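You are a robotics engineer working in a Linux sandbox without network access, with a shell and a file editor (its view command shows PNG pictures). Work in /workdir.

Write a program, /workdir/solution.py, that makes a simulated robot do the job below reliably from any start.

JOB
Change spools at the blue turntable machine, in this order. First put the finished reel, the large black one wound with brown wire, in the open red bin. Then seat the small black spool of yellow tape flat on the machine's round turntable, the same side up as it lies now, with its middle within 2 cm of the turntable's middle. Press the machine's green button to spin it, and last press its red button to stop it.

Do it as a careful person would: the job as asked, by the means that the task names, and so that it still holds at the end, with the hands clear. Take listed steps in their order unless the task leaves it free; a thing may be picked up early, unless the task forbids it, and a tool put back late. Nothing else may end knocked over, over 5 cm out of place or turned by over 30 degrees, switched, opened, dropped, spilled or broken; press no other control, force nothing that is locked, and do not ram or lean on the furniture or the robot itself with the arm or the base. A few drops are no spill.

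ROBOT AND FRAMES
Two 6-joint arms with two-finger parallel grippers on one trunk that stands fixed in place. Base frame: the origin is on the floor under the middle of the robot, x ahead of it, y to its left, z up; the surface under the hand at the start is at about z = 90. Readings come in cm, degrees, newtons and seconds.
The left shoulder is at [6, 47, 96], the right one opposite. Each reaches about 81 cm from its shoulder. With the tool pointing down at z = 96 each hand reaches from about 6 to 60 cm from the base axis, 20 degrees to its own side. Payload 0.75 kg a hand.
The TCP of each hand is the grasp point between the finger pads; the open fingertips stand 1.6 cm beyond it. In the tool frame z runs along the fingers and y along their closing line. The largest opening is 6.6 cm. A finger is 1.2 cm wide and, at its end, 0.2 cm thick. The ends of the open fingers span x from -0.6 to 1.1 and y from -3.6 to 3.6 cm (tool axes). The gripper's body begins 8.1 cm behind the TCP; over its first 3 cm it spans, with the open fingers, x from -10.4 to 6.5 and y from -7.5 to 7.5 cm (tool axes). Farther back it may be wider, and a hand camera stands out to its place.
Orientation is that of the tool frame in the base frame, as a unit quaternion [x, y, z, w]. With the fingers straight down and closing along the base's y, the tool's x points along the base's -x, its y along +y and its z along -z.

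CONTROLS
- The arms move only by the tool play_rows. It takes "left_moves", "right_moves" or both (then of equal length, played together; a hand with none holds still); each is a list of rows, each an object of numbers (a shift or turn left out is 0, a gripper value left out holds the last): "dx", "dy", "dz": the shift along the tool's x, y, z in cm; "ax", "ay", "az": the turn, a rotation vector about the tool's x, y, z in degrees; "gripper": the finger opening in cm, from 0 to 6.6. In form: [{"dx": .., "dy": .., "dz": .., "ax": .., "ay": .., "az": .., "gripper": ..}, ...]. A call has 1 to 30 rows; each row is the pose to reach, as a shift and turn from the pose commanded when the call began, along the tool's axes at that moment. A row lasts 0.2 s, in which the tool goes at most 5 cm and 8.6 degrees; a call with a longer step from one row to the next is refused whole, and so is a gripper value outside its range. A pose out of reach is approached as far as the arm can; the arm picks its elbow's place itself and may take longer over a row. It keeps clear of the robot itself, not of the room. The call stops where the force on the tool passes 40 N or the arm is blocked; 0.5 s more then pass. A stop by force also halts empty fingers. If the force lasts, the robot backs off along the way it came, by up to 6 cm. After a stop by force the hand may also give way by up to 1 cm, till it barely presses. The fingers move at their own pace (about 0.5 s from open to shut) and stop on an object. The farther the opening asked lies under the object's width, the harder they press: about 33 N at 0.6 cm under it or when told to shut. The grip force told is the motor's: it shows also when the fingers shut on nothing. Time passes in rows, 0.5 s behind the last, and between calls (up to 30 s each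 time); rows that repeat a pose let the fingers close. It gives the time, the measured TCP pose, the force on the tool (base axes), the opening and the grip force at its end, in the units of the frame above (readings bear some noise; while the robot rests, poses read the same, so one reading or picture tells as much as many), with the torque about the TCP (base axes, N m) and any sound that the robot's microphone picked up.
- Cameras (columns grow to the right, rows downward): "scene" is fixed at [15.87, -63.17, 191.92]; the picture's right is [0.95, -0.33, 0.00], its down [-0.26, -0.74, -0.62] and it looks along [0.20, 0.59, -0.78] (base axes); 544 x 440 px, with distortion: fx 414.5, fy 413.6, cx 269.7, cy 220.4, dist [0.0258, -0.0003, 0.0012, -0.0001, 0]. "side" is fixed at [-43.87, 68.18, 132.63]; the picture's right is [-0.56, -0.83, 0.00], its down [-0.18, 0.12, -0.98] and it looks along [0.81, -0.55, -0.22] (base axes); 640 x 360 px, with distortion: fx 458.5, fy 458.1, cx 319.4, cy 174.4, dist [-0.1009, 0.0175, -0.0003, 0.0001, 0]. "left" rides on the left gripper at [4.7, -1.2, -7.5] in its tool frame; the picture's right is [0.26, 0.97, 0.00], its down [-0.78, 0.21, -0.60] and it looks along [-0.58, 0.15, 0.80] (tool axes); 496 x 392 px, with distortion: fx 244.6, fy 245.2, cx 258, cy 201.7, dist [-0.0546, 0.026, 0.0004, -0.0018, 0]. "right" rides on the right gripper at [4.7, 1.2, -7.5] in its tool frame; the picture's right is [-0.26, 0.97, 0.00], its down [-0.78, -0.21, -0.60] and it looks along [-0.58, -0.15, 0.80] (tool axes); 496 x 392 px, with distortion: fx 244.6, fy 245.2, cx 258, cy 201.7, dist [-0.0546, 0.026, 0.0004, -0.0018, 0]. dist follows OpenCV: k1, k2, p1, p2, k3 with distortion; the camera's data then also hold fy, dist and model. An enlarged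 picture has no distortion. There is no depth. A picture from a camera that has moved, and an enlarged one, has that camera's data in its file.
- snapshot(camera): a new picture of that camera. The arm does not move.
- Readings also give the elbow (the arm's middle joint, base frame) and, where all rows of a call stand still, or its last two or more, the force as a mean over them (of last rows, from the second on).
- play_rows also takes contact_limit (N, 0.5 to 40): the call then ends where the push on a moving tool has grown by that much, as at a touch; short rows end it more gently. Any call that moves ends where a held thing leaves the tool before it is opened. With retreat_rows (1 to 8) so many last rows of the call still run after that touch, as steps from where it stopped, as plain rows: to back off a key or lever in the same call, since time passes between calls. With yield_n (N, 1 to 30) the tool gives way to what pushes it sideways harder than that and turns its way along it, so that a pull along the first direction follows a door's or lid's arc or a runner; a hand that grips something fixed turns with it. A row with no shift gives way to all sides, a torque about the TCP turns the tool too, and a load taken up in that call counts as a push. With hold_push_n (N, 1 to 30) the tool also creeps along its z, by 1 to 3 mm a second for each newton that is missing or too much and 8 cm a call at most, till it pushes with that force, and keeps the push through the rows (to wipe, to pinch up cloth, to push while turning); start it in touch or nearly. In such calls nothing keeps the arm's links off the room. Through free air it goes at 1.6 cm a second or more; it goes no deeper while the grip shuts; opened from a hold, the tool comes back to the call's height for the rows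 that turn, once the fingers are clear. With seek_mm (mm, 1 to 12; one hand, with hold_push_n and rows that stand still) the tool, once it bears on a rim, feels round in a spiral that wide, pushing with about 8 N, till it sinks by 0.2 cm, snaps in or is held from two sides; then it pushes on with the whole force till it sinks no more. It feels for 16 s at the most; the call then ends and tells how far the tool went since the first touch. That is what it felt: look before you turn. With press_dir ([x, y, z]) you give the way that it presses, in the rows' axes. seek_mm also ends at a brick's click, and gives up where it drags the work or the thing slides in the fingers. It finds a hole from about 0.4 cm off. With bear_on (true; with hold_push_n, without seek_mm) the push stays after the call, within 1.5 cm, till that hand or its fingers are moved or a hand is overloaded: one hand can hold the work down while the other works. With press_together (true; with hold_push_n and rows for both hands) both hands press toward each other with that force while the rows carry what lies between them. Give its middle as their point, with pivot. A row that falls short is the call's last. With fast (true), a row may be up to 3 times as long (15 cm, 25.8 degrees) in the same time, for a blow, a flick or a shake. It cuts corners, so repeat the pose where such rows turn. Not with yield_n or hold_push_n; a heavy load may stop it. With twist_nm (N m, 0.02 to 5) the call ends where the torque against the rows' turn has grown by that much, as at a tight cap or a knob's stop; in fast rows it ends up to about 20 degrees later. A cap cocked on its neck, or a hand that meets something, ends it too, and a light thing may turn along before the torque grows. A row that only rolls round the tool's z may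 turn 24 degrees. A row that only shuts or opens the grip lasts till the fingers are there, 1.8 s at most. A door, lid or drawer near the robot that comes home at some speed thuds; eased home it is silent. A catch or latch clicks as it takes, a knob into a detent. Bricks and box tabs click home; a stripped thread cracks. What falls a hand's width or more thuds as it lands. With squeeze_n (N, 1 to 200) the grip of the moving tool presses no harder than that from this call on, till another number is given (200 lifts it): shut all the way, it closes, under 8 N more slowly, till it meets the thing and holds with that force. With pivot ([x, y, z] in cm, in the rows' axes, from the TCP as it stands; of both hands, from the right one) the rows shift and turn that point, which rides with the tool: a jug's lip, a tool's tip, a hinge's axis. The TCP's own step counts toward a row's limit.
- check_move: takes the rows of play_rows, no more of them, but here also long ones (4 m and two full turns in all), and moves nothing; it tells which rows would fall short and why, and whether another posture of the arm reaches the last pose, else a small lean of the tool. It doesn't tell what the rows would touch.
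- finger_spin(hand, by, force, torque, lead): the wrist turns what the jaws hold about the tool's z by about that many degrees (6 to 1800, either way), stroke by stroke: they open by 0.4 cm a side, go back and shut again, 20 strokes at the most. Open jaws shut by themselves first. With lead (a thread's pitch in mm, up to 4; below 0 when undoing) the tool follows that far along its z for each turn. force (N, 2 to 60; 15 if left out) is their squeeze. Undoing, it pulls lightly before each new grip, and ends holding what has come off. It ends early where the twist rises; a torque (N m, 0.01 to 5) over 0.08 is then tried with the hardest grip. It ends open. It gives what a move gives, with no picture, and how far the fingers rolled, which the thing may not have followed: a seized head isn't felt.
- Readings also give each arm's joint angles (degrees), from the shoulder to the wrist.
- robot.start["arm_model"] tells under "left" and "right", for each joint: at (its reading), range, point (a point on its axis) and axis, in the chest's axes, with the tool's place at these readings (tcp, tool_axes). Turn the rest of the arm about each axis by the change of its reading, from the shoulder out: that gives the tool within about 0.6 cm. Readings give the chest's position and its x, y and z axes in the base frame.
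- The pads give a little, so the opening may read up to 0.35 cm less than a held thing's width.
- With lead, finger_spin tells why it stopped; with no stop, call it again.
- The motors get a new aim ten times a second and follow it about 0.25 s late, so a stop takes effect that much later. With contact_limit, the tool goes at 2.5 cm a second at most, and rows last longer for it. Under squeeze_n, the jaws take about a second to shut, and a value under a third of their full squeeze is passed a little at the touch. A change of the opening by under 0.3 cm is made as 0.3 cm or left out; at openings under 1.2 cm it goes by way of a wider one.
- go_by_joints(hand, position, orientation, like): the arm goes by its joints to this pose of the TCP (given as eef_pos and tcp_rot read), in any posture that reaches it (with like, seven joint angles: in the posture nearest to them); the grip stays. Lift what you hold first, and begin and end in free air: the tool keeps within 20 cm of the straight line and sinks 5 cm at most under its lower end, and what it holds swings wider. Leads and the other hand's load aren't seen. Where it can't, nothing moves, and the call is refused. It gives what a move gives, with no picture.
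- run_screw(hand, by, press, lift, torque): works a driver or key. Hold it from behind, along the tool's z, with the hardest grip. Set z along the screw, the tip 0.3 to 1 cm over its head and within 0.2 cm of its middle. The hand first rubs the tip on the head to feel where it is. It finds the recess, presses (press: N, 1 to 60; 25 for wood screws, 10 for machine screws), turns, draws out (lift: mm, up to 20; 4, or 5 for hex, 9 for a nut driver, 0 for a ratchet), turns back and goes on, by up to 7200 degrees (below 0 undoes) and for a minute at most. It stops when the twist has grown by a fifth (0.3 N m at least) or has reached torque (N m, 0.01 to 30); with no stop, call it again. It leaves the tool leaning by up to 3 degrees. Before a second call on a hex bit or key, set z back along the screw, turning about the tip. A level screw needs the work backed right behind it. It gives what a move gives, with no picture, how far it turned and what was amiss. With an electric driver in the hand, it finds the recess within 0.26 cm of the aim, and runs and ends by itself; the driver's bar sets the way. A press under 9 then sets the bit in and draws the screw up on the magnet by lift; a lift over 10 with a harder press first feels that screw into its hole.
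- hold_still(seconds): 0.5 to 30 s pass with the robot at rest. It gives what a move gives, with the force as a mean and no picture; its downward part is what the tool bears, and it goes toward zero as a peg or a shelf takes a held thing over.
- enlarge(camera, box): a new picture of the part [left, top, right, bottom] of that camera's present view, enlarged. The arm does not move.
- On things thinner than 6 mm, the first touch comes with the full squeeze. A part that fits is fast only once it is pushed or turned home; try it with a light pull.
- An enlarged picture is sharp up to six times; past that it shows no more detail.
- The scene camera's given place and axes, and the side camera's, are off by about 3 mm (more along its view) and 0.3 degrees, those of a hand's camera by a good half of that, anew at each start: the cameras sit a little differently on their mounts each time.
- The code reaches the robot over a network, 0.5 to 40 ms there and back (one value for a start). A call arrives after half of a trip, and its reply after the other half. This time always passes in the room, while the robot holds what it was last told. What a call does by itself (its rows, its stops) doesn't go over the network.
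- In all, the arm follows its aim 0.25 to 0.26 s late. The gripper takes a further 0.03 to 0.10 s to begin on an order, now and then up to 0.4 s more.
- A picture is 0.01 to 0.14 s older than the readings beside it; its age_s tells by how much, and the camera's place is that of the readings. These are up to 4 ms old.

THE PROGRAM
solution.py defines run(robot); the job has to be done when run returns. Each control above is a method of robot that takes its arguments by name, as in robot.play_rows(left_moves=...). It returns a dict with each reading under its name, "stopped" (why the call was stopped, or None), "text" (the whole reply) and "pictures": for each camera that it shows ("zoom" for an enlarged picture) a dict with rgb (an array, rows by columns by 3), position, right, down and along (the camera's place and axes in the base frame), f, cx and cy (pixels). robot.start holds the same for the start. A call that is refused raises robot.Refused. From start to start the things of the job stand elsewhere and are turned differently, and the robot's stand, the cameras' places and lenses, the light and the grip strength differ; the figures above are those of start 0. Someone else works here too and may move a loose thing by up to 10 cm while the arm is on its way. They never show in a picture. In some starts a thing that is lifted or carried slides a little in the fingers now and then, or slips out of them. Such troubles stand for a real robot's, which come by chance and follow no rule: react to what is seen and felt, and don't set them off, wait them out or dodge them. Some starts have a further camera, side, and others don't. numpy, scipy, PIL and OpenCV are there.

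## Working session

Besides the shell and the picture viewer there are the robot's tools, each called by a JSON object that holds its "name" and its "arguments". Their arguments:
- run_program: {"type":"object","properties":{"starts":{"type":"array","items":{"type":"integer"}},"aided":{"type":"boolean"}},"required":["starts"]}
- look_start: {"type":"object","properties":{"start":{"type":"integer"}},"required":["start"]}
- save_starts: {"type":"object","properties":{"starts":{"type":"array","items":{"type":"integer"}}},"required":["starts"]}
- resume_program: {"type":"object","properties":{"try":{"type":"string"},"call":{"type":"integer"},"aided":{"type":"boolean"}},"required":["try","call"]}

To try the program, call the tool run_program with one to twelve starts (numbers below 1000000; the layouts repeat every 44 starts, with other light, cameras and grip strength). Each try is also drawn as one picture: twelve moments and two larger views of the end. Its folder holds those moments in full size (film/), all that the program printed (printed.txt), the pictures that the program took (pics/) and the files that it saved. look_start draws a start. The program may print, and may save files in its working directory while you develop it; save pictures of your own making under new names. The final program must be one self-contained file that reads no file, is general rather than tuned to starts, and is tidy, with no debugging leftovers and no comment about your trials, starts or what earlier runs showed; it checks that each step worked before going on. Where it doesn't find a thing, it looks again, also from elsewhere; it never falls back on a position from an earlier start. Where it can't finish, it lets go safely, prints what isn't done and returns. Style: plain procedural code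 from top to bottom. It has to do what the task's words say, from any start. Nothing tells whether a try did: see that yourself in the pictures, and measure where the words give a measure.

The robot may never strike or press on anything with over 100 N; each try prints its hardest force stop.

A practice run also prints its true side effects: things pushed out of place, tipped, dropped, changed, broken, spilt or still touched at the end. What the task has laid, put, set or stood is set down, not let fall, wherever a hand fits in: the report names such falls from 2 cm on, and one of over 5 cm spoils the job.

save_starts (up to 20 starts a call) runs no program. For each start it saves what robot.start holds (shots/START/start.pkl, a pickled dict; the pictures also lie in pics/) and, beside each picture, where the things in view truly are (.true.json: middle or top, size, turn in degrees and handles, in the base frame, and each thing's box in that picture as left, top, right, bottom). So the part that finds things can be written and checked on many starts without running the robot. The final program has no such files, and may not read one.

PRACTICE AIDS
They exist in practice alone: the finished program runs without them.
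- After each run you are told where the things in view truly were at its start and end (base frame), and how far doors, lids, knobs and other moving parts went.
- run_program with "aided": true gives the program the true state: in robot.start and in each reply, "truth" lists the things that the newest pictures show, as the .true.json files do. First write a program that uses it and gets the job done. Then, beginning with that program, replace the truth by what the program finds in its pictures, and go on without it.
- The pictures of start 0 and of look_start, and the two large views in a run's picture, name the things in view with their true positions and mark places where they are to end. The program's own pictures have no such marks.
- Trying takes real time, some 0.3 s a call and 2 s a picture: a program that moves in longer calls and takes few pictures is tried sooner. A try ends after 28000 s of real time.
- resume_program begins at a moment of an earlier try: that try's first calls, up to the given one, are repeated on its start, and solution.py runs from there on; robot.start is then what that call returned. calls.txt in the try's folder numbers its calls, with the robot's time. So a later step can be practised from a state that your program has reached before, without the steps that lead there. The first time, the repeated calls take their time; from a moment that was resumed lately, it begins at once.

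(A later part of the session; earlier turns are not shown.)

View /workdir/v/x.png

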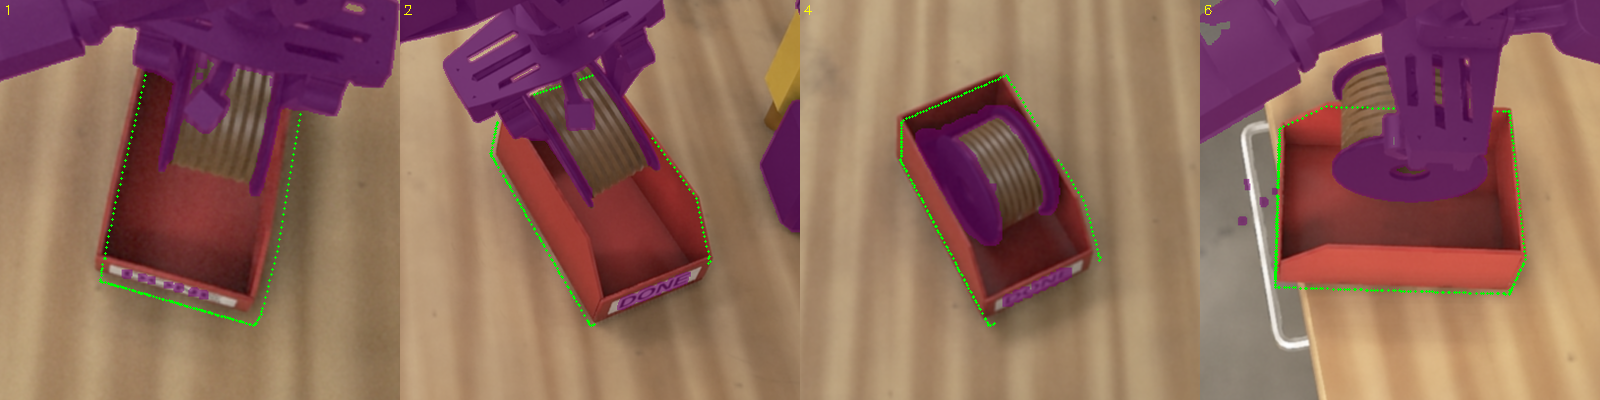

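```bash
cd /workdir && wc -l dev/*.py && cat dev/p1_see.py
```

```text
    19 dev/common.py
    22 dev/dbg.py
    20 dev/e1.py
    23 dev/e10.py
    14 dev/e2.py
    12 dev/e3.py
    30 dev/e4.py
    38 dev/e5.py
    42 dev/e6.py
    70 dev/e7.py
    25 dev/e8.py
    48 dev/e9.py
    27 dev/fitlag.py
    15 dev/lay.py
    66 dev/lib0.py
     9 dev/m1.py
    16 dev/m2.py
    22 dev/m3.py
    13 dev/m4.py
    48 dev/mock.py
    10 dev/mont.py
    11 dev/mp.py
    18 dev/ov.py
   304 dev/p1_see.py
   205 dev/p2_move.py
   116 dev/p3_plan.py
   186 dev/p4_find.py
    49 dev/p4_stub.py
   376 dev/p5_job.py
    23 dev/pdbg.py
    14 dev/plans.py
    26 dev/stats.py
    10 dev/summ.py
    15 dev/t_balls.py
    16 dev/t_bin.py
    12 dev/t_col.py
    24 dev/t_find.py
    36 dev/t_finger.py
    25 dev/t_inbin.py
    11 dev/t_mach.py
    25 dev/t_mach2.py
    18 dev/t_park.py
    26 dev/t_search.py
    19 dev/t_spool.py
    13 dev/t_stand.py
     8 dev/t_views.py
    17 dev/t_wind.py
    11 dev/t_x.py
  2203 total
import cv2
import numpy as np
from scipy.interpolate import interp1d
from scipy.ndimage import map_coordinates
from scipy.spatial.transform import Rotation

# ---------------------------------------------------------------- shapes (cm)
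# A shape is a list of convex parts, each with the kind of its surface.
MARKED, PLAIN, HIDDEN = 1, 2, 3
UP = np.array([0.0, 0.0, 1.0])
LEVEL, QUARTER = Rotation.identity(), Rotation.from_euler("y", 90, degrees=True)
BENCH, DECK, PLATE = 90.0, 100.0, 101.7
# Rings in a picture, as shares of an outline's size, and how much the shape's colour counts on each.
SOLID, HOLLOW = ((0.4, 0.3), (0.8, 0.7), (1.25, -1.0)), ((0.5, -0.3), (0.92, -0.7), (1.12, 1.0))


def unit(vectors):
    return vectors / (np.linalg.norm(vectors, axis=-1, keepdims=True) + 1e-9)


def bearing(vectors):
    return np.degrees(np.arctan2(vectors[..., 1], vectors[..., 0]))


def toward(headings):
    return np.stack([np.cos(np.radians(headings)), np.sin(np.radians(headings)), 0 * headings], -1)


def yawed(headings):
    return Rotation.from_rotvec(np.multiply.outer(headings, UP), degrees=True)


def choices(*ranges):
    """Every combination of the ranges' values, as one flat array for each range."""
    return [grid.ravel().astype(float) for grid in np.meshgrid(*ranges, indexing="ij")]


def disc(radius, low, high, corners=36):
    turn = np.linspace(0, 2 * np.pi, corners, endpoint=False)
    return np.array([[radius * np.cos(a), radius * np.sin(a), z] for z in (low, high) for a in turn])


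def block(xs, ys, zs):
    return np.array([[x, y, z] for x in xs for y in ys for z in zs], float)


def spool(radius, height, wound, winding):
    """A spool about its middle, with the mouth of its hub toward z."""
    half = height / 2
    parts = [(disc(radius, -half, 0.25 - half), MARKED), (disc(wound, 0.25 - half, half - 0.25), PLAIN),
             (disc(radius, half - 0.25, half), MARKED)]
    return dict(colour="black", winding=winding, parts=parts, size=(radius, half), hull=disc(radius, -half, half, 12),
                rings=SOLID)


def open_bin():
    """The bin about its middle, with x from its low front, which bears a label, to its back."""
    side = [(-8.5, -3.75), (-8.5, -0.35), (-5.1, 3.75), (8.5, 3.75), (8.5, -3.75)]
    walls = [np.array([[x, way * y, z] for x, z in side for y in (4.95, 5.25)]) for way in (1, -1)]
    plates = [block(xs, (-5.25, 5.25), (-3.75, top)) for xs, top in (((-8.5, 8.5), -3.45), ((8.2, 8.5), 3.75),
                                                                     ((-8.5, -8.2), -0.35))]
    label = block((-8.51, -8.5), (-4.8, 4.8), (-3.65, -0.55))
    return dict(colour="red", parts=[(part, MARKED) for part in walls + plates] + [(label, HIDDEN)],
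                size=(8.5, 5.25, 3.75), hull=np.vstack(walls), rings=SOLID)


def turntable_machine():
    """The machine about the middle of its turntable's plate, with its buttons toward -x."""
    parts = [(block((-27.6, 27.6), (-25.4, 25.4), (-10.6, DECK - PLATE)), MARKED), (disc(21.35, -0.2, 0.85), PLAIN),
             (block((-27.8, -27.7), (-25.4, 25.4), (-11.7, -2.2)), HIDDEN)]
    return dict(colour="blue", parts=parts, hull=disc(21.3, 0, 0, 24), rings=HOLLOW)


def push_button(tint):
    """A button about the middle of its face, which looks toward z."""
    return dict(colour=tint, parts=[(disc(1.08, -0.5, 0), MARKED)], hull=disc(1.08, -0.5, 0, 12), rings=SOLID)


SHAPES = {"reel": spool(4.96, 6.0, 4.42, "brown"), "tape": spool(3.16, 2.8, 2.83, "yellow"), "bin": open_bin(),
          "machine": turntable_machine(), "green": push_button("green"), "red": push_button("red")}
# From the middle of the plate to the buttons' faces, and from a button's face to its lamp.
BUTTONS = {"green": np.array([-29.3, -13.6, -6.7]), "red": np.array([-29.3, -18.4, -6.7])}
LAMP = np.array([1.0, 0.0, 2.5])

# One finger in the tool frame, y counted from its gripping edge: sections from the tip upward.
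FINGER = [(1.6, (-0.15, 0.84), (0.0, 0.2)), (-2.0, (-1.4, 1.56), (0.32, 1.75)),
          (-4.3, (-2.2, 2.8), (0.5, 2.7)), (-5.3, (-2.2, 2.8), (0.4, 2.8)), (-6.6, (-1.8, 1.7), (0.5, 2.8))]


def finger_parts(opening, sections=FINGER):
    rings = [block(xs, ys, [z]) + [0, opening / 2, 0] for z, xs, ys in sections]
    return [(np.vstack(pair) * [1, side, 1], MARKED) for side in (1, -1) for pair in zip(rings, rings[1:])]


# ---------------------------------------------------------------- pictures
def make_view(picture):
    """A picture as an undistorted pinhole view."""
    rgb = np.ascontiguousarray(picture["rgb"])
    f, cx, cy = picture["f"], picture["cx"], picture["cy"]
    if picture.get("dist") is not None:
        given = np.array([[f, 0, cx], [0, picture.get("fy", f), cy], [0, 0, 1]])
        wanted = np.array([[f, 0, cx], [0, f, cy], [0, 0, 1]])
        maps = cv2.initUndistortRectifyMap(given, np.array(picture["dist"], float), None, wanted,
                                           rgb.shape[1::-1], cv2.CV_32FC1)
        rgb = cv2.remap(rgb, *maps, cv2.INTER_CUBIC, borderMode=cv2.BORDER_REPLICATE)
    axes = Rotation.from_matrix([picture["right"], picture["down"], picture["along"]]).as_matrix()
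    return dict(rgb=cv2.GaussianBlur(rgb.astype(np.float32), (0, 0), 0.7), eye=np.array(picture["position"], float),
                axes=axes, f=f, centre=np.array([cx, cy]), hidden=np.zeros(rgb.shape[:2], np.uint8))


def project(view, points):
    local = (np.asarray(points, float) - view["eye"]) @ view["axes"].T
    return view["centre"] + view["f"] * local[..., :2] / np.maximum(local[..., 2:], 0.3)


def rays(view, pixels):
    flat = (np.asarray(pixels, float) - view["centre"]) / view["f"]
    along = np.concatenate([flat, np.ones_like(flat[..., :1])], -1) @ view["axes"]
    return along / np.linalg.norm(along, axis=-1, keepdims=True)


def on_plane(view, pixels, height):
    along = rays(view, pixels)
    return view["eye"] + along * (height - view["eye"][2]) / np.minimum(along[..., 2:], -1e-3)


def sample(image, pixels, order=1, outside=0):
    return map_coordinates(image, [pixels[..., 1], pixels[..., 0]], order=order, cval=outside)


def fill_hull(canvas, pixels, value):
    hull = cv2.convexHull(np.clip(pixels, -2e4, 2e4).astype(np.float32), returnPoints=False)[:, 0]
    cv2.fillConvexPoly(canvas, np.round(np.clip(pixels[hull], -2e4, 2e4) * 16).astype(np.int32), value, shift=4)
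    return hull


def hide(view, parts, pos, rot):
    """Marks what these parts cover as not to be judged."""
    cover = np.zeros_like(view["hidden"])
    for corners, _ in parts:
        fill_hull(cover, project(view, pos + rot.apply(corners)), 1)
    view["hidden"] |= cv2.dilate(cover, np.ones((7, 7), np.uint8))


def ramp(value, low, high):
    return np.clip((value - low) / (high - low), 0, 1)


def colour(view, name):
    """How well each pixel has that colour, from 0 to 1."""
    if name not in view:
        r, g, b = np.moveaxis(view["rgb"], 2, 0)
        most, least = view["rgb"].max(2), view["rgb"].min(2)
        if name == "black":
            fit = ramp(most, 95, 70) * ramp(most - least - 0.15 * most, 18, 8)
        elif name == "red":
            fit = ramp((r - g - np.maximum(g - b, 0)) / (r + 10), 0.18, 0.3)
        elif name == "blue":
            fit = ramp((b - r) / (b + r + 10), 0.1, 0.2)
        elif name == "green":
            fit = ramp((g - np.maximum(r, b)) / (g + 10), 0.1, 0.2) * ramp(g, 30, 45)
        elif name == "yellow":
            fit = ramp((g - b - np.abs(r - g)) / (r + 10), 0.16, 0.24)
        else:
            fit = ramp((r - b) / (r + 10), 0.12, 0.22) * ramp(g / (r + 1), 0.9, 0.84) * ramp(g / (r + 1), 0.4, 0.5)
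            wood = np.percentile(r[fit >= fit.max()], 70)
            fit *= ramp(r / (wood + 1), 0.68, 0.54)
        view[name] = fit.astype(np.float32)
    return view[name]


# ---------------------------------------------------------------- fitting a shape's outline
def draw_shape(view, parts, pos, rot):
    """The kind of surface at each pixel, and the parts' outlines as closed chains of their corners."""
    canvas = np.zeros_like(view["hidden"])
    chains = []
    eye = rot.inv().apply(view["eye"] - pos)
    for corners, kind in sorted(parts, key=lambda part: -np.linalg.norm(part[0].mean(0) - eye)):
        chains.append(corners[fill_hull(canvas, project(view, pos + rot.apply(corners)), kind)])
    canvas[view["hidden"] > 0] = HIDDEN
    return canvas, chains


def outline(view, parts, pos, rot):
    """Points of the shape on the visible border of its marked surfaces, with outward normals in the picture."""
    canvas, chains = draw_shape(view, parts, pos, rot)
    points, normals = [], []
    for chain in chains:
        pixels = project(view, pos + rot.apply(chain))
        steps = np.roll(pixels, -1, 0) - pixels
        lengths = np.linalg.norm(steps, axis=1) + 1e-9
        ends = np.cumsum(lengths)
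        places = np.arange(0, ends[-1] - 1e-6, np.clip(ends[-1] / 100, 1.5, max(6, ends[-1] / 600)))
        side = np.searchsorted(ends, places, side="right")
        share = (1 - (ends[side] - places) / lengths[side])[:, None]
        points.append(chain[side] * (1 - share) + np.roll(chain, -1, 0)[side] * share)
        normals.append(steps[side][:, ::-1] * [1, -1] / lengths[side, None])
    points, normals = np.vstack(points), np.vstack(normals)
    pixels = project(view, pos + rot.apply(points))
    behind, ahead = (sample(canvas, pixels + way * normals, 0, HIDDEN) for way in (-1.6, 1.6))
    normals *= np.where(behind == MARKED, 1, -1)[:, None]
    keep = ((behind == MARKED) != (ahead == MARKED)) & (behind != HIDDEN) & (ahead != HIDDEN)
    keep &= sample(canvas, pixels - 3.5 * normals, 0) == MARKED
    return points[keep], normals[keep]


def find_edges(view, name, pixels, normals, reach):
    """For each pixel, how far along its normal the colour ends, and whether such an edge is there."""
    steps = np.arange(-reach - 3, reach + 3.1, 0.5)
    lines = pixels[:, None] + steps[:, None] * normals[:, None]
    shade = np.stack([sample(view["rgb"][..., k], lines) for k in range(3)], -1)
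    match = sample(colour(view, name), lines)
    seen = sample(view["hidden"], lines, 0, 1) == 0
    slope = np.linalg.norm(shade[:, 7:-5] - shade[:, 5:-7], axis=2)
    drop = np.maximum(match[:, :-12], match[:, 2:-10]) - np.minimum(match[:, 12:], match[:, 10:-2])
    score = np.minimum(slope, 12 + 0.3 * slope) * (drop > 0.4) * seen[:, :-12] * seen[:, 12:]
    score[:, 1:-1] *= (slope[:, 1:-1] >= slope[:, 2:]) & (slope[:, 1:-1] >= slope[:, :-2])
    best = 1 + np.argmax((score / (1 + (steps[6:-6] / reach) ** 2))[:, 1:-1], 1)
    rows = np.arange(len(best))
    before, peak, after = (slope[rows, best + k] for k in (-1, 0, 1))
    fine = 0.25 * (after - before) / np.maximum(2 * peak - before - after, 1e-3)
    return steps[6:-6][best] + np.clip(fine, -0.5, 0.5), score[rows, best] > 4


def fit_shape(view, shape, pos, rot, shift_sd, turn_sd):
    """Moves a shape till its outline lies on the picture's edges.

    The spreads (cm, degrees; base axes) tell how far the guess may be off. Gives the pose and
    the share of the visible outline that found its edge.
    """
    widest = (0.2 + np.max(shift_sd)) * view["f"] / max(np.linalg.norm(pos - view["eye"]), 8)
    spread = np.r_[np.broadcast_to(shift_sd, 3), np.radians(np.broadcast_to(turn_sd, 3))] + 1e-6
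    move = np.zeros(6)

    def posed(move):
        return pos + move[:3], Rotation.from_rotvec(move[3:]) * rot

    def pixels_at(move, points):
        at, turned = posed(move)
        return project(view, at + turned.apply(points))

    support = 0.0
    for reach in np.maximum(np.round(widest * np.array([1, 0.6, 0.33, 0.17, 0.1])), 3):
        points, normals = outline(view, shape["parts"], *posed(move))
        if len(points) < 15:
            return pos, rot, 0.0
        pixels = pixels_at(move, points)
        offsets, found = find_edges(view, shape["colour"], pixels, normals, reach)
        edges = pixels + offsets[:, None] * normals
        slopes = np.stack([((pixels_at(move + 1e-3 * nudge, points) - pixels) * normals).sum(1) * 1e3
                           for nudge in np.eye(6)], 1)
        for width in np.geomspace(reach, max(reach / 4, 1.0), 4):
            gaps = ((edges - pixels_at(move, points)) * normals).sum(1)
            weighted = slopes.T * found / (1 + (gaps / width) ** 2) ** 2 * min(1, 40 / len(gaps)) / (0.6 * width) ** 2
            move += np.linalg.solve(weighted @ slopes + np.diag(spread ** -2.0), weighted @ gaps - move / spread ** 2)
        gaps = ((edges - pixels_at(move, points)) * normals).sum(1)
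        support = float(np.mean(found & (np.abs(gaps) < 1.5 + 0.01 * np.ptp(pixels, axis=0).max())))
    return (*posed(move), support)


def likeness(view, shape, places, rot):
    """For each place, how well the picture has the shape's colours within its outline and not around it."""
    tint = np.maximum(colour(view, shape["colour"]), 0.8 * colour(view, shape.get("winding", shape["colour"])))
    middles = project(view, places)[:, None]
    corners = project(view, places[:, None] + rot.apply(shape["hull"])) - middles
    rim = np.take_along_axis(corners, np.argmax(corners @ toward(np.arange(0, 360, 22.5))[:, :2].T, 1)[..., None], 1)
    rim = np.concatenate([rim, (rim + np.roll(rim, 1, 1)) / 2], 1)
    score = 0
    for scale, weight in shape["rings"]:
        pixels = middles + scale * rim
        seen = sample(view["hidden"], pixels, 0, 1) == 0
        score += weight * ((sample(tint, pixels, 0) - 0.5) * seen).sum(1) / np.maximum(seen.sum(1), 20)
    return score


def judge(view, shape, pos, rot):
    """From 0 to 1, how well a shape's surfaces have their colours; less where little of it is in sight."""
    canvas = draw_shape(view, shape["parts"], pos, rot)[0]
    whole = cv2.contourArea(cv2.convexHull(project(view, pos + rot.apply(shape["hull"])).astype(np.float32))) + 1
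    marked, plain = canvas == MARKED, canvas == PLAIN
    mark = ramp(colour(view, shape["colour"])[marked].sum() / (marked.sum() + 1), 0.2, 0.5)
    if "winding" in shape:
        wound = (colour(view, shape["winding"])[plain].sum() + 0.02 * whole) / (plain.sum() + 0.04 * whole)
        mark *= 0.6 + 0.4 * ramp(wound, 0.15, 0.35)
    return mark * ramp((marked | plain).sum() / whole, 0.15, 0.5)


def search(view, shape, places, turns, shift_sd, turn_sd, count):
    """Fits a shape at its likeliest guesses, each turn with its own places. Gives the best pose and a mark."""
    tint = np.maximum(colour(view, shape["colour"]), colour(view, shape.get("winding", shape["colour"])))
    worth_a_look = np.maximum(cv2.blur(tint, (9, 9)), view["hidden"] | (shape["rings"] is HOLLOW))
    likely = []
    for spots, rot in zip(places, turns):
        spots = spots[sample(worth_a_look, project(view, spots), 0) > 0.2]
        scores = likeness(view, shape, spots, rot) if len(spots) else np.zeros(1)
        for _ in range(5):
            if scores.max() > 0.15:
                likely.append((scores.max(), spots[np.argmax(scores)], rot))
                scores[np.linalg.norm(spots - likely[-1][1], axis=1) < 2.5] = 0
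    best = None, None, 0.0
    for _, pos, rot in sorted(likely, key=lambda guess: -guess[0])[:count]:
        pos, rot, support = fit_shape(view, shape, pos, rot, shift_sd, turn_sd)
        best = max(best, (pos, rot, support * judge(view, shape, pos, rot)), key=lambda fit: fit[2])
    return best
```

```bash
cd /workdir && cat dev/p2_move.py dev/p3_plan.py
```

```text
# ---------------------------------------------------------------- the arms
UPPER_ARM, FOREARM, HAND = 30.59, 30.0, 20.0
# Command minus reading of each joint at rest (degrees), after turning down and after turning up,
# and what the arm's weight adds to it as the upper arm leans out.
FIRST_LAG = [[-0.2, -1.45, -0.6, -0.15, -0.5, -0.25], [0.2, 0.25, 0.3, 0.35, 0.2, 0.25]]
SAG = np.array([[0, -1.6, 0, 0, 0, 0], [0, -0.55, 0, 0, 0, 0]])
SMALLEST_TURN = np.array([0.06, 0.1, 0.15, 0.4, 0.3, 0.5])


class Trouble(Exception):
    """A step did not work out."""


def tool_turn(heading, tilt=0.0):
    """Fingers down, leaned by tilt to point toward the heading."""
    return Rotation.from_euler("ZY", np.stack(np.broadcast_arrays(heading, 180.0 - tilt), -1), degrees=True)


def joints_for(arm, pos, rot):
    """Waist, shoulder, elbow and wrist angles for a pose, and the wrist's distance from the shoulder."""
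    wrist = pos - rot.apply([0, 0, HAND]) - arm["shoulder"]
    stretch = np.linalg.norm(wrist, axis=-1)
    span = np.clip(stretch, 1, UPPER_ARM + FOREARM - 0.01)
    waist, rise = np.arctan2(wrist[..., 1], wrist[..., 0]), np.arcsin(wrist[..., 2] / stretch)
    upper = rise + np.arccos((UPPER_ARM ** 2 + span ** 2 - FOREARM ** 2) / (2 * UPPER_ARM * span))
    fore = rise - np.arccos((FOREARM ** 2 + span ** 2 - UPPER_ARM ** 2) / (2 * FOREARM * span))
    in_hand = Rotation.from_euler("ZY", np.stack([waist, -fore], -1)).inv() * rot * QUARTER.inv()
    angles = np.concatenate([np.stack([waist, np.pi / 2 - upper, upper - fore], -1), in_hand.as_euler("XYX")], -1)
    return np.degrees(angles), stretch


def links_for(arm, joints):
    """Elbow, wrist, TCP and the tool's turn at these joint angles."""
    waist, lean, bend = np.moveaxis(np.radians(joints[..., :3]), -1, 0)

    def link(length, slope):
        return length * np.stack([np.sin(slope) * np.cos(waist), np.sin(slope) * np.sin(waist), np.cos(slope)], -1)

    elbow = arm["shoulder"] + link(UPPER_ARM, lean)
    wrist = elbow + link(FOREARM, lean + bend)
    rot = (Rotation.from_euler("ZY", np.stack([waist, lean + bend - np.pi / 2], -1))
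           * Rotation.from_euler("XYX", joints[..., 3:], degrees=True) * QUARTER)
    return elbow, wrist, wrist + rot.apply([0, 0, HAND]), rot


def take_readings(arm, reply):
    side = arm["side"]
    arm["pos"], arm["read_rot"] = np.array(reply[side + "_eef_pos"]), Rotation.from_quat(reply[side + "_tcp_rot"])
    arm["opening"], arm["clicked"] = reply[side + "_gripper_width"], "click" in reply["text"]
    arm["joints"] = joints_for(arm, arm["pos"], arm["read_rot"])[0]
    arm["reply"] = reply  # DEBUG


def make_arm(robot, side):
    start = robot.start
    shoulder = np.array(start["chest position"]) + np.array(start["arm_model"][side]["point"][1])
    arm = dict(robot=robot, side=side, shoulder=shoulder, lag=np.array(FIRST_LAG), lean=LEVEL, mount=np.zeros(3),
               mount_known=False, holds=None)
    take_readings(arm, start)
    arm["aim"] = arm["pos"], arm["read_rot"]
    return arm


def renew_aim(arm):
    """Commands the present pose outright, so that the pose from which rows count is known exactly."""
    arm["aim"] = arm["pos"], arm["read_rot"]
    try:
        take_readings(arm, arm["robot"].go_by_joints(hand=arm["side"], position=arm["pos"].tolist(),
                                                     orientation=arm["read_rot"].as_quat().tolist()))
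    except arm["robot"].Refused:
        DEBUG("  renew refused")
        pass


def true_rot(arm):
    """The tool's turn as read, put right by what the hand's camera has shown."""
    return arm["lean"] * arm["read_rot"]


def send_rows(arm, poses, grip=None):
    """Plays commanded poses, in as many calls as they need. Tells whether it was stopped."""
    chain = [arm["aim"]]
    for pos, rot in poses:
        last_pos, last_rot = chain[-1]
        turn = (last_rot.inv() * rot).as_rotvec()
        count = int(max(np.linalg.norm(pos - last_pos) / 4.5, np.degrees(np.linalg.norm(turn)) / 8)) + 1
        chain += [(last_pos + (pos - last_pos) * k / count, last_rot * Rotation.from_rotvec(turn * k / count))
                  for k in range(1, count + 1)]
    for first in range(0, len(chain) - 1, 20):
        (from_pos, from_rot), part = chain[first], chain[first + 1:first + 21]
        steps = [np.r_[from_rot.inv().apply(pos - from_pos), (from_rot.inv() * rot).as_rotvec(degrees=True)]
                 for pos, rot in part]
        rows = [dict(zip(("dx", "dy", "dz", "ax", "ay", "az"), step.tolist())) for step in steps]
        if grip is not None:
            rows[0]["gripper"] = grip
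        reply = arm["robot"].play_rows(**{arm["side"] + "_moves": rows})
        take_readings(arm, reply)
        arm["aim"] = part[-1]
        if reply["stopped"]:
            DEBUG("  STOP", reply["stopped"][:150], reply[arm["side"] + "_ft_force"], arm["pos"])
            renew_aim(arm)
        if arm["holds"] and arm["opening"] < 2:
            name, arm["holds"] = arm["holds"], None
            raise Trouble(f"the {name} slipped out of the fingers")
        if reply["stopped"]:
            return True
    return False


def follow(arm, path, grip=None, learn=0.6):
    """Runs through joint angles, leading each joint by the lag that friction and weight give it.

    The lags are then learnt anew from where the joints came to rest. Tells whether it was stopped.
    """
    last = arm["joints"]
    lead = joints_for(arm, *arm["aim"])[0] - last
    way = np.full(6, -1)
    poses = []
    for joints in path:
        turning = np.abs(joints - last) > SMALLEST_TURN
        way = np.where(turning, joints > last, way)
        lead = np.where(way >= 0, (arm["lag"] + SAG * np.sin(np.radians(joints[1])))[way, np.arange(6)], lead)
        last = np.where(turning, joints, last)
        poses.append(links_for(arm, joints + lead)[2:])
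    if send_rows(arm, poses, grip):
        return True
    for k in np.flatnonzero(way >= 0):
        arm["lag"][way[k], k] += np.clip(learn * (path[-1][k] - arm["joints"][k]), -0.5, 0.5)
    return False


def line(arm, pos, rot, step):
    """Joint angles along the straight way from the present pose."""
    turn = (true_rot(arm).inv() * rot).as_rotvec()
    count = int(max(np.linalg.norm(pos - arm["pos"]) / step, np.degrees(np.linalg.norm(turn)) / (2.5 * step))) + 1
    shares = np.arange(1, count + 1)[:, None] / count
    return joints_for(arm, arm["pos"] + shares * (pos - arm["pos"]),
                      arm["read_rot"] * Rotation.from_rotvec(shares * turn))[0]


def miss(arm, pos):
    """How far the hand is from a place; its height counts less."""
    return np.abs((pos - arm["pos"]) * [1, 1, 0.6]).max()


def move(arm, pos, rot, step=1.0, within=np.inf, tries=3, grip=None):
    """Goes straight to a pose, and corrects till it is that near."""
    for _ in range(tries):
        if follow(arm, line(arm, pos, rot, step), grip):
            raise Trouble("the hand met something")
        DEBUG("  move", arm["side"], pos, "err", arm["pos"] - pos, (true_rot(arm) * rot.inv()).as_rotvec(degrees=True).round(1), arm["reply"][arm["side"] + "_ft_force"], "%.1f" % joints_for(arm, pos, rot)[1])
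        if miss(arm, pos) < within:
            break


def set_grip(arm, opening):
    send_rows(arm, [arm["aim"]] * 3, opening)
    DEBUG("  grip", opening, arm["opening"], arm["reply"][arm["side"] + "_finger_force"], arm["pos"])


def lower_to_touch(arm, expected, way=-UP):
    """Lowers the hand in short steps till it falls behind them, and eases off. Gives how far it sank."""
    start, rot = arm["pos"], true_rot(arm)
    move(arm, start + 0.7 * way, rot, 0.35)
    lead, trailing = arm["aim"][0] - arm["pos"], 0.7 - (arm["pos"] - start) @ way
    slow_from = max(expected - 1.5, 1.05)
    for depth in np.r_[np.arange(1.7, slow_from - 0.2), np.arange(slow_from, expected + 3.5, 0.35)]:
        if follow(arm, line(arm, start + depth * way, rot, 0.5), learn=0):
            break
        DEBUG("  lower %.2f %.2f" % (depth, depth - (arm["pos"] - start) @ way - trailing), arm["reply"][arm["side"] + "_ft_force"])
        if depth - (arm["pos"] - start) @ way > trailing + 0.65:
            send_rows(arm, [(arm["pos"] + lead, arm["aim"][1])])
            break
    return (arm["pos"] - start) @ way


def placed_view(arm, picture):
    """A view from the hand's camera, put where it truly is."""
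    view = make_view(picture)
    view["eye"] = arm["pos"] + arm["lean"].apply(view["eye"] - arm["pos"] - arm["read_rot"].apply(arm["mount"]))
    view["axes"] = view["axes"] @ arm["lean"].as_matrix().T
    return view


def check_mount(arm, picture):
    """Measures how the camera sits on the hand, from the fingertips in its picture."""
    view = placed_view(arm, picture)
    hide(view, finger_parts(arm["opening"], FINGER[1:]), arm["pos"], true_rot(arm))
    tips = dict(parts=finger_parts(arm["opening"], FINGER[:2]), colour="black")
    pos, _, support = fit_shape(view, tips, arm["pos"], true_rot(arm), 0.2, 0)
    DEBUG("mount", arm["side"], true_rot(arm).inv().apply(pos - arm["pos"]), round(support, 2))
    if support > 0.7:
        arm["mount"], arm["mount_known"] = true_rot(arm).inv().apply(pos - arm["pos"]), True


def hand_view(arm):
    """A new view from the hand's camera, with the fingers masked."""
    picture = arm["robot"].snapshot(camera=arm["side"])["pictures"][arm["side"]]
    if not arm["mount_known"] and not arm["holds"]:
        check_mount(arm, picture)
    view = placed_view(arm, picture)
    hide(view, finger_parts(arm["opening"]), arm["pos"], true_rot(arm))
    return view


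# ---------------------------------------------------------------- keeping clear
# Balls (x, y, z, radius) that hold a finger, counted from its gripping edge, and the rest of the hand.
FINGER_BALLS = np.array([[0.35, 0.1, 1.15, 0.55], [0.25, 0.45, -0.1, 0.95], [0.1, 1.0, -2.2, 1.55],
                         [0.3, 1.5, -4.8, 2.3], [0.0, 1.5, -7.2, 1.8]])
HAND_BALLS = np.array([[0, y, -9.5, 1.9] for y in (-6, -3, 0, 3, 6)]
                      + [[4.9, y, -7.9, 1.5] for y in (-1.2, 1.2)]
                      + [[-4.5, 0, -12, 3.0], [-8, 0, -11, 3.0], [0, 0, -12, 3.5], [0, 0, -16, 3.5]])
JOINT_RANGE = np.array([[-150, 150], [-95, 68], [10, 168], [-170, 170], [12, 122], [-170, 170]])
FULL_STRETCH, OPEN = 58.5, 6.6


def carried(pos, rot, points):
    """Points given in the frames of many poses, in the base frame."""
    return pos[..., None, :] + np.einsum("...ij,nj->...ni", rot.as_matrix(), points)


def arm_balls(arm, joints, opening, load=()):
    """Middles and radii of balls that hold the arm and the points of its load."""
    fingers = FINGER_BALLS + [0, opening / 2, 0, 0]
    balls = np.vstack([fingers, fingers * [1, -1, 1, 1], HAND_BALLS] + [np.r_[point, 0.2] for point in load])
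    elbow, wrist, pos, rot = links_for(arm, joints)
    links = [a + (b - a) * share for a, b in ((wrist, elbow), (elbow, arm["shoulder"])) for share in np.arange(0, 1, 0.2)]
    return (np.concatenate([carried(pos, rot, balls[:, :3]), np.stack(links, -2)], -2),
            np.r_[balls[:, 3], np.full(len(links), 4.5)])


def solids(world, *without):
    """What stands on the bench, as boxes and drums: middle, turn and half sizes."""
    found = [(*world[name], SHAPES[name]["size"]) for name in ("reel", "tape", "bin")
             if name in world and name not in without]
    if "machine" in world:
        pos, rot = world["machine"]
        back_of_bench = (pos + rot.apply([30, -90, 0]), rot, (20, 60, 11))
        found += [(pos + rot.apply([-0.5, 0, -6.7]), rot, (28.8, 26.2, 5.8)), (pos - UP, rot, (21.3, 1.9)), back_of_bench]
    return found


def gap_to(points, obstacles):
    gap = np.full(points.shape[:-1], 100.0)
    for pos, rot, size in obstacles:
        local = np.abs((points - pos) @ rot.as_matrix())
        if len(size) == 2:
            local = np.stack([np.hypot(local[..., 0], local[..., 1]), local[..., 2]], -1)
        beyond = local - size
        gap = np.minimum(gap, np.linalg.norm(np.maximum(beyond, 0), axis=-1) + np.minimum(beyond.max(-1), 0))
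    return gap


def clearance(arm, joints, opening, obstacles, load=()):
    """The arm's least distance from the obstacles, and its least height over the bench."""
    middles, radii = arm_balls(arm, joints, opening, load)
    return (gap_to(middles, obstacles) - radii).min(-1), (middles[..., 2] - radii).min(-1) - BENCH


def awkwardness(arm, pos, rot, opening, obstacles, load=()):
    """A cost for each pose: under 5 while it is well in reach and clear of things, over 10 when it is not."""
    joints, stretch = joints_for(arm, pos, rot)
    room = np.minimum(joints - JOINT_RANGE[:, 0], JOINT_RANGE[:, 1] - joints).min(-1)
    gap, height = clearance(arm, joints, opening, obstacles, load)
    return (3 * ramp(stretch, 50, FULL_STRETCH) ** 2 + 10 * np.maximum(stretch - FULL_STRETCH, 0)
            + 2 * ramp(room, 20, 0) ** 2 + 2 * np.maximum(-room, 0) + np.abs(joints[..., 3::2]).sum(-1) / 250
            + 4 * ramp(gap, 3, 0) ** 2 + 20 * np.maximum(-gap, 0) + 20 * np.maximum(0.3 - height, 0))


def lifted(arm, joints, height, inward):
    """The joints with the hand raised to at least that height and drawn in toward the shoulder."""
    _, wrist, pos, rot = links_for(arm, joints)
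    wrist = wrist - arm["shoulder"]
    rise = np.maximum(height - pos[2], 0)
    out = np.linalg.norm(wrist[:2])
    limit = np.sqrt(np.maximum(57 ** 2 - (wrist[2] + rise) ** 2, 1))
    drawn_in = out - np.minimum(np.maximum(out - inward, min(out, 16)), np.where(rise > 0, limit, out))
    return joints_for(arm, pos + np.outer(rise, UP) - np.outer(drawn_in, unit(wrist * [1, 1, 0])), rot)[0]


def load_points(name, load):
    return load[0] + load[1].apply(SHAPES[name]["hull"]) if name else ()


def travel(arm, world, pos, rot, grip=None):
    """Goes to a pose by the shortest way that keeps the arm and its load clear."""
    for _ in range(2):
        first, last = arm["joints"], joints_for(arm, pos, arm["lean"].inv() * rot)[0]
        heights, out_first, out_last = choices(BENCH + np.array([0, 6, 10, 14, 18, 22, 27, 33]), *[(0, 7, 15, 25)] * 2)
        stops = np.stack(np.broadcast_arrays(first, lifted(arm, first, heights, out_first),
                                             lifted(arm, last, heights, out_last), last), 1)
        joints = interp1d([0, 1, 4, 5], stops, axis=1)(np.linspace(0, 5, 41)).reshape(-1, 6)
        gap = np.minimum(*clearance(arm, joints, max(arm["opening"], grip or 0), solids(world, arm["holds"]),
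                                    load_points(arm["holds"], arm.get("load")))).reshape(len(stops), -1)
        places = links_for(arm, joints)[2].reshape(len(stops), -1, 3)
        run = np.c_[np.zeros(len(stops)), np.cumsum(np.linalg.norm(np.diff(places, axis=1), axis=2), 1)]
        wanted = np.minimum(3.0, np.minimum(gap[:, :1] + 0.3 * run, gap[:, -1:] + 0.3 * (run[:, -1:] - run)))
        short = np.maximum(wanted - gap, 0).max(1)
        best = np.argmin(run[:, -1] + 40 * short)
        DEBUG("  travel", arm["side"], pos, "h", heights[best], out_first[best], out_last[best], "short %.1f gap %.1f" % (short[best], gap[best].min()), last.round(0))
        if gap[best].min() < min(gap[best, 0], gap[best, -1], 0.5) - 1:
            break
        path = []
        for a, b in zip(stops[best], stops[best, 1:]):
            length = max(np.linalg.norm(links_for(arm, a)[2] - links_for(arm, b)[2]), np.abs(b - a).max() / 1.8)
            path += list(np.linspace(a, b, int(length / (2.5 if arm["holds"] else 4)) + 2)[1:])
        if not follow(arm, path, grip):
            return
    raise Trouble("the arm found no free way")


def park(arm, world):
    """Draws the arm back, off the bench and out of the cameras' view."""
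    heading = np.copysign(80.0, arm["shoulder"][1])
    place = arm["shoulder"] + 17 * toward(heading) + 11 * UP
    if miss(arm, place) > 5:
        arm["lean"] = LEVEL
        travel(arm, world, place, tool_turn(heading), grip=OPEN)
        renew_aim(arm)
```

```bash
cd /workdir && cat dev/p4_find.py
```

```text
# ---------------------------------------------------------------- finding things
# The world holds each thing's place and turn under its name.
def stands(rot):
    return abs(rot.apply(UP)[2]) < 0.7


def at_rest(pos, rot):
    """The pose with the thing set square on its face, its rims or its floor."""
    if stands(rot):
        return pos, yawed(bearing(rot.apply(UP))) * QUARTER
    return pos, yawed(bearing(rot.apply([1, 0, 0])))


def thing_for(arm):
    """The pose of what the hand holds."""
    return arm["pos"] + true_rot(arm).apply(arm["load"][0]), true_rot(arm) * arm["load"][1]


def room_view(arms, world, camera, middle=None, reach=0):
    """A view from a fixed camera, enlarged about a place if one is given, with the arms masked."""
    robot = arms[0]["robot"]
    if middle is None:
        view = make_view(robot.snapshot(camera=camera)["pictures"][camera])
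    else:
        whole = make_view(robot.start["pictures"][camera])
        pixels = project(whole, middle + block((-reach, reach), (-reach, reach), (-3, 3)))
        size = np.array(whole["hidden"].shape[::-1])
        box = np.r_[np.clip(pixels.min(0), 0, size - 61), np.clip(pixels.max(0), 60, size - 1)]
        view = make_view(robot.enlarge(camera=camera, box=box.astype(int).tolist())["pictures"]["zoom"])
    if camera == "scene":
        view["eye"] += world["scene shift"]
    for arm in arms:
        for centre, radius in zip(*arm_balls(arm, arm["joints"], arm["opening"])):
            size = (radius + 1.5) * view["f"] / max(np.linalg.norm(centre - view["eye"]), 10)
            cv2.circle(view["hidden"], np.clip(project(view, centre), -2e4, 2e4).astype(int).tolist(), int(size), 1, -1)
        if arm["holds"]:
            hide(view, [(1.3 * SHAPES[arm["holds"]]["hull"], MARKED)], *thing_for(arm))
    return view


def view_from_above(arm, world, heading):
    """A view from the hand, held high over the bench at that heading from its shoulder."""
    arm["lean"] = LEVEL
    travel(arm, world, arm["shoulder"] + 28 * toward(heading) + 24 * UP, tool_turn(heading), grip=OPEN)
    return hand_view(arm)


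def find_machine(arms, world):
    x, y = choices(np.arange(40, 95, 1.5), np.arange(-70, 71, 1.5))
    cameras = [name for name in ("scene", "side") if name in arms[0]["robot"].start["pictures"]]
    for source in cameras + list(np.array([0.0, -20.0, 20.0])):
        view = room_view(arms, world, source) if source in cameras else view_from_above(arms[0], world, source)
        pos, rot, mark = search(view, SHAPES["machine"], [np.c_[x, y, 0 * x + PLATE]], [LEVEL], [3, 3, 0], [0, 0, 2], 3)
        DEBUG("machine", source, pos, round(mark, 2))
        if mark > 0.6:
            world["machine"] = pos, rot
            return
    raise Trouble("the machine is nowhere to be seen")


def find_on_bench(view, world, name):
    """Looks for a loose thing beside the machine, in each pose that it can rest in."""
    x, y = choices(np.arange(-36, 18, 0.8), np.arange(-105, -27, 0.8))
    floor = world["machine"][0] + np.c_[x, y, 0 * x + BENCH - PLATE]
    size = SHAPES[name]["size"]
    if name == "bin":
        poses = [(size[2], turn) for turn in yawed(np.arange(0.0, 360, 15))]
    else:
        poses = [(size[1], LEVEL)] + [(size[0], turn * QUARTER) for turn in yawed(np.arange(0.0, 180, 20)) if name == "reel"]
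    pos, rot, mark = search(view, SHAPES[name], [floor + height * UP for height, _ in poses], [turn for _, turn in poses],
                            [1.2, 1.2, 0.1], [0, 0, 10], 16)
    DEBUG("  bench", name, pos, rot and round(bearing(rot.apply(UP if stands(rot) else [1, 0, 0]))), rot and stands(rot), round(mark, 2))
    if mark < (0.5 if name == "bin" else 0.65):
        return False
    world[name] = (pos, rot) if name == "bin" or stands(rot) else (pos, LEVEL)
    return True


def find_on_machine(view, world):
    """Looks for the tape on the machine's top, and tells its place from the turntable as that view has it."""
    middle, turn, support = fit_shape(view, SHAPES["machine"], *world["machine"], [2, 2, 0], [0, 0, 2])
    x, y = choices(np.arange(-27, 27, 0.8), np.arange(-25, 25, 0.8))
    places = middle + np.c_[x, y, np.where(np.hypot(x, y) < 21, 0, DECK - PLATE) + SHAPES["tape"]["size"][1]]
    pos, _, mark = search(view, SHAPES["tape"], [places], [LEVEL], [1.2, 1.2, 0.1], 0, 5)
    DEBUG("  plate", middle, round(support, 2), pos, round(mark, 2))
    if min(support, mark) < 0.6:
        return False
    world["tape"] = pos - middle + world["machine"][0], LEVEL
    return True


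def reel_at_bin(world, slack=0.0):
    return "reel" in world and gap_to(world["reel"][0], [(*world["bin"], (8, 4.5, 30))]) < slack


def find_in_bin(view, world):
    """Whether the reel, last known at the bin, covers the red within the bin's rim."""
    pos, rot = world["bin"]
    x, y = choices(np.arange(-7.5, 7.6, 0.5), np.arange(-4, 4.1, 0.5))
    pixels = project(view, pos + rot.apply(np.c_[x, y, 0 * x + 2.5]))
    inside = sample(draw_shape(view, SHAPES["bin"]["parts"], pos, rot)[0], pixels, 0) == MARKED
    DEBUG("  filling", np.mean(inside & (sample(colour(view, "red"), pixels) < 0.5)))
    if not reel_at_bin(world, 6) or np.mean(inside & (sample(colour(view, "red"), pixels) < 0.5)) < 0.2:
        return False
    world["reel"] = pos + 1.5 * UP, rot * yawed(90) * QUARTER
    return True


def survey(arms, world):
    """Finds the bin, the reel and the tape: by the fixed cameras first, then by the hands' from above."""
    for arm in arms:
        park(arm, world)
    if "machine" not in world:
        find_machine(arms, world)
    middle, turn = world["machine"]
    cameras = [name for name in ("scene", "side") if name in arms[0]["robot"].start["pictures"]]
    to_plate = bearing(middle - arms[0]["shoulder"])
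    sources = [(camera, on_machine) for camera in cameras for on_machine in (False, True)]
    sources += [(heading, False) for heading in np.array([45.0, 25.0, 5.0, -15.0])] + [(to_plate, True)]
    missing = ["bin", "reel", "tape"]
    world["unchecked"] = set()
    for source, on_machine in sources:
        if not missing or (on_machine and "tape" not in missing):
            continue
        DEBUG("survey", source, on_machine, missing)
        if source in cameras:
            view = room_view(arms, world, source, middle if on_machine else middle + [-10, -58, -8], 31)
        else:
            view = view_from_above(arms[0 if on_machine else 1], world, source)
        if on_machine:
            if find_on_machine(view, world):
                missing.remove("tape")
            continue
        hide(view, [(block((-28, 28), (-25.5, 25.5), (-11.9, -1.7)), MARKED)], middle, turn)
        for name in list(missing):
            if find_on_bench(view, world, name) or (name == "reel" and "bin" not in missing and find_in_bin(view, world)):
                missing.remove(name)
                world["unchecked"] |= {name} if source == "scene" else set()
    TRUTH(arms, world)
    for arm in arms:
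        park(arm, world)
    if missing:
        raise Trouble(f"the {missing[0]} is nowhere to be seen")


def learn_scene_shift(world, error):
    """Moves all that the scene camera has found by the median of its errors, as the hands have seen them."""
    error = world["scene shift"] + error * [1, 1, 0]
    if np.linalg.norm(error) < 3.5:
        world["scene errors"].append(error)
        change = np.median(world["scene errors"], 0) - world["scene shift"]
        world["scene shift"] = world["scene shift"] + change
        for name in world["unchecked"] | {"machine"}:
            world[name] = world[name][0] + change, world[name][1]


def measure(arm, world, name):
    """Finds a thing again from close by. As it is known to rest square, this also shows how the hand leans."""
    pos, rot = world[name]
    x, y = choices(*[np.linspace(-1, 1, 41) * (3 if name in BUTTONS else 11)] * 2)
    places = pos + (rot if name in BUTTONS else LEVEL).apply(np.c_[x, y, 0 * x])
    if name in BUTTONS:
        yaws, turn_sd = [0], 0
    elif name == "bin" or stands(rot):
        yaws, turn_sd = [0, 12, -12] + [180] * (name == "bin"), [3, 3, 6]
    else:
        yaws, turn_sd = [0], [3, 3, 0]
    view = hand_view(arm)
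    found = fit_shape(view, SHAPES[name], pos, rot, 1.0, turn_sd)
    found = *found[:2], found[2] * judge(view, SHAPES[name], *found[:2])
    if found[2] < 0.85:
        turns = [yawed(np.float64(yaw)) * rot for yaw in yaws]
        other = search(view, SHAPES[name], [places] * len(turns), turns, 1.0, turn_sd, 6)
        DEBUG("    first %.2f other %.2f" % (found[2], other[2]), found[0], other[0])
        found = other if other[2] > found[2] + 0.05 else found
    if found[2] < 0.5:
        raise Trouble(f"the {name} is not where it was")
    fix = Rotation.from_rotvec(np.cross(found[1].apply(UP), at_rest(*found[:2])[1].apply(UP)))
    arm["lean"] = fix * arm["lean"]
    world[name] = at_rest(arm["pos"] + fix.apply(found[0] - arm["pos"]), fix * found[1])
    DEBUG("  seen", name, world[name][0], round(bearing(found[1].apply(UP if stands(rot) else [1, 0, 0]))), "lean", arm["lean"].as_rotvec(degrees=True), round(found[2], 2))
    if name in world["unchecked"]:
        world["unchecked"].remove(name)
        learn_scene_shift(world, world[name][0] - pos)
```

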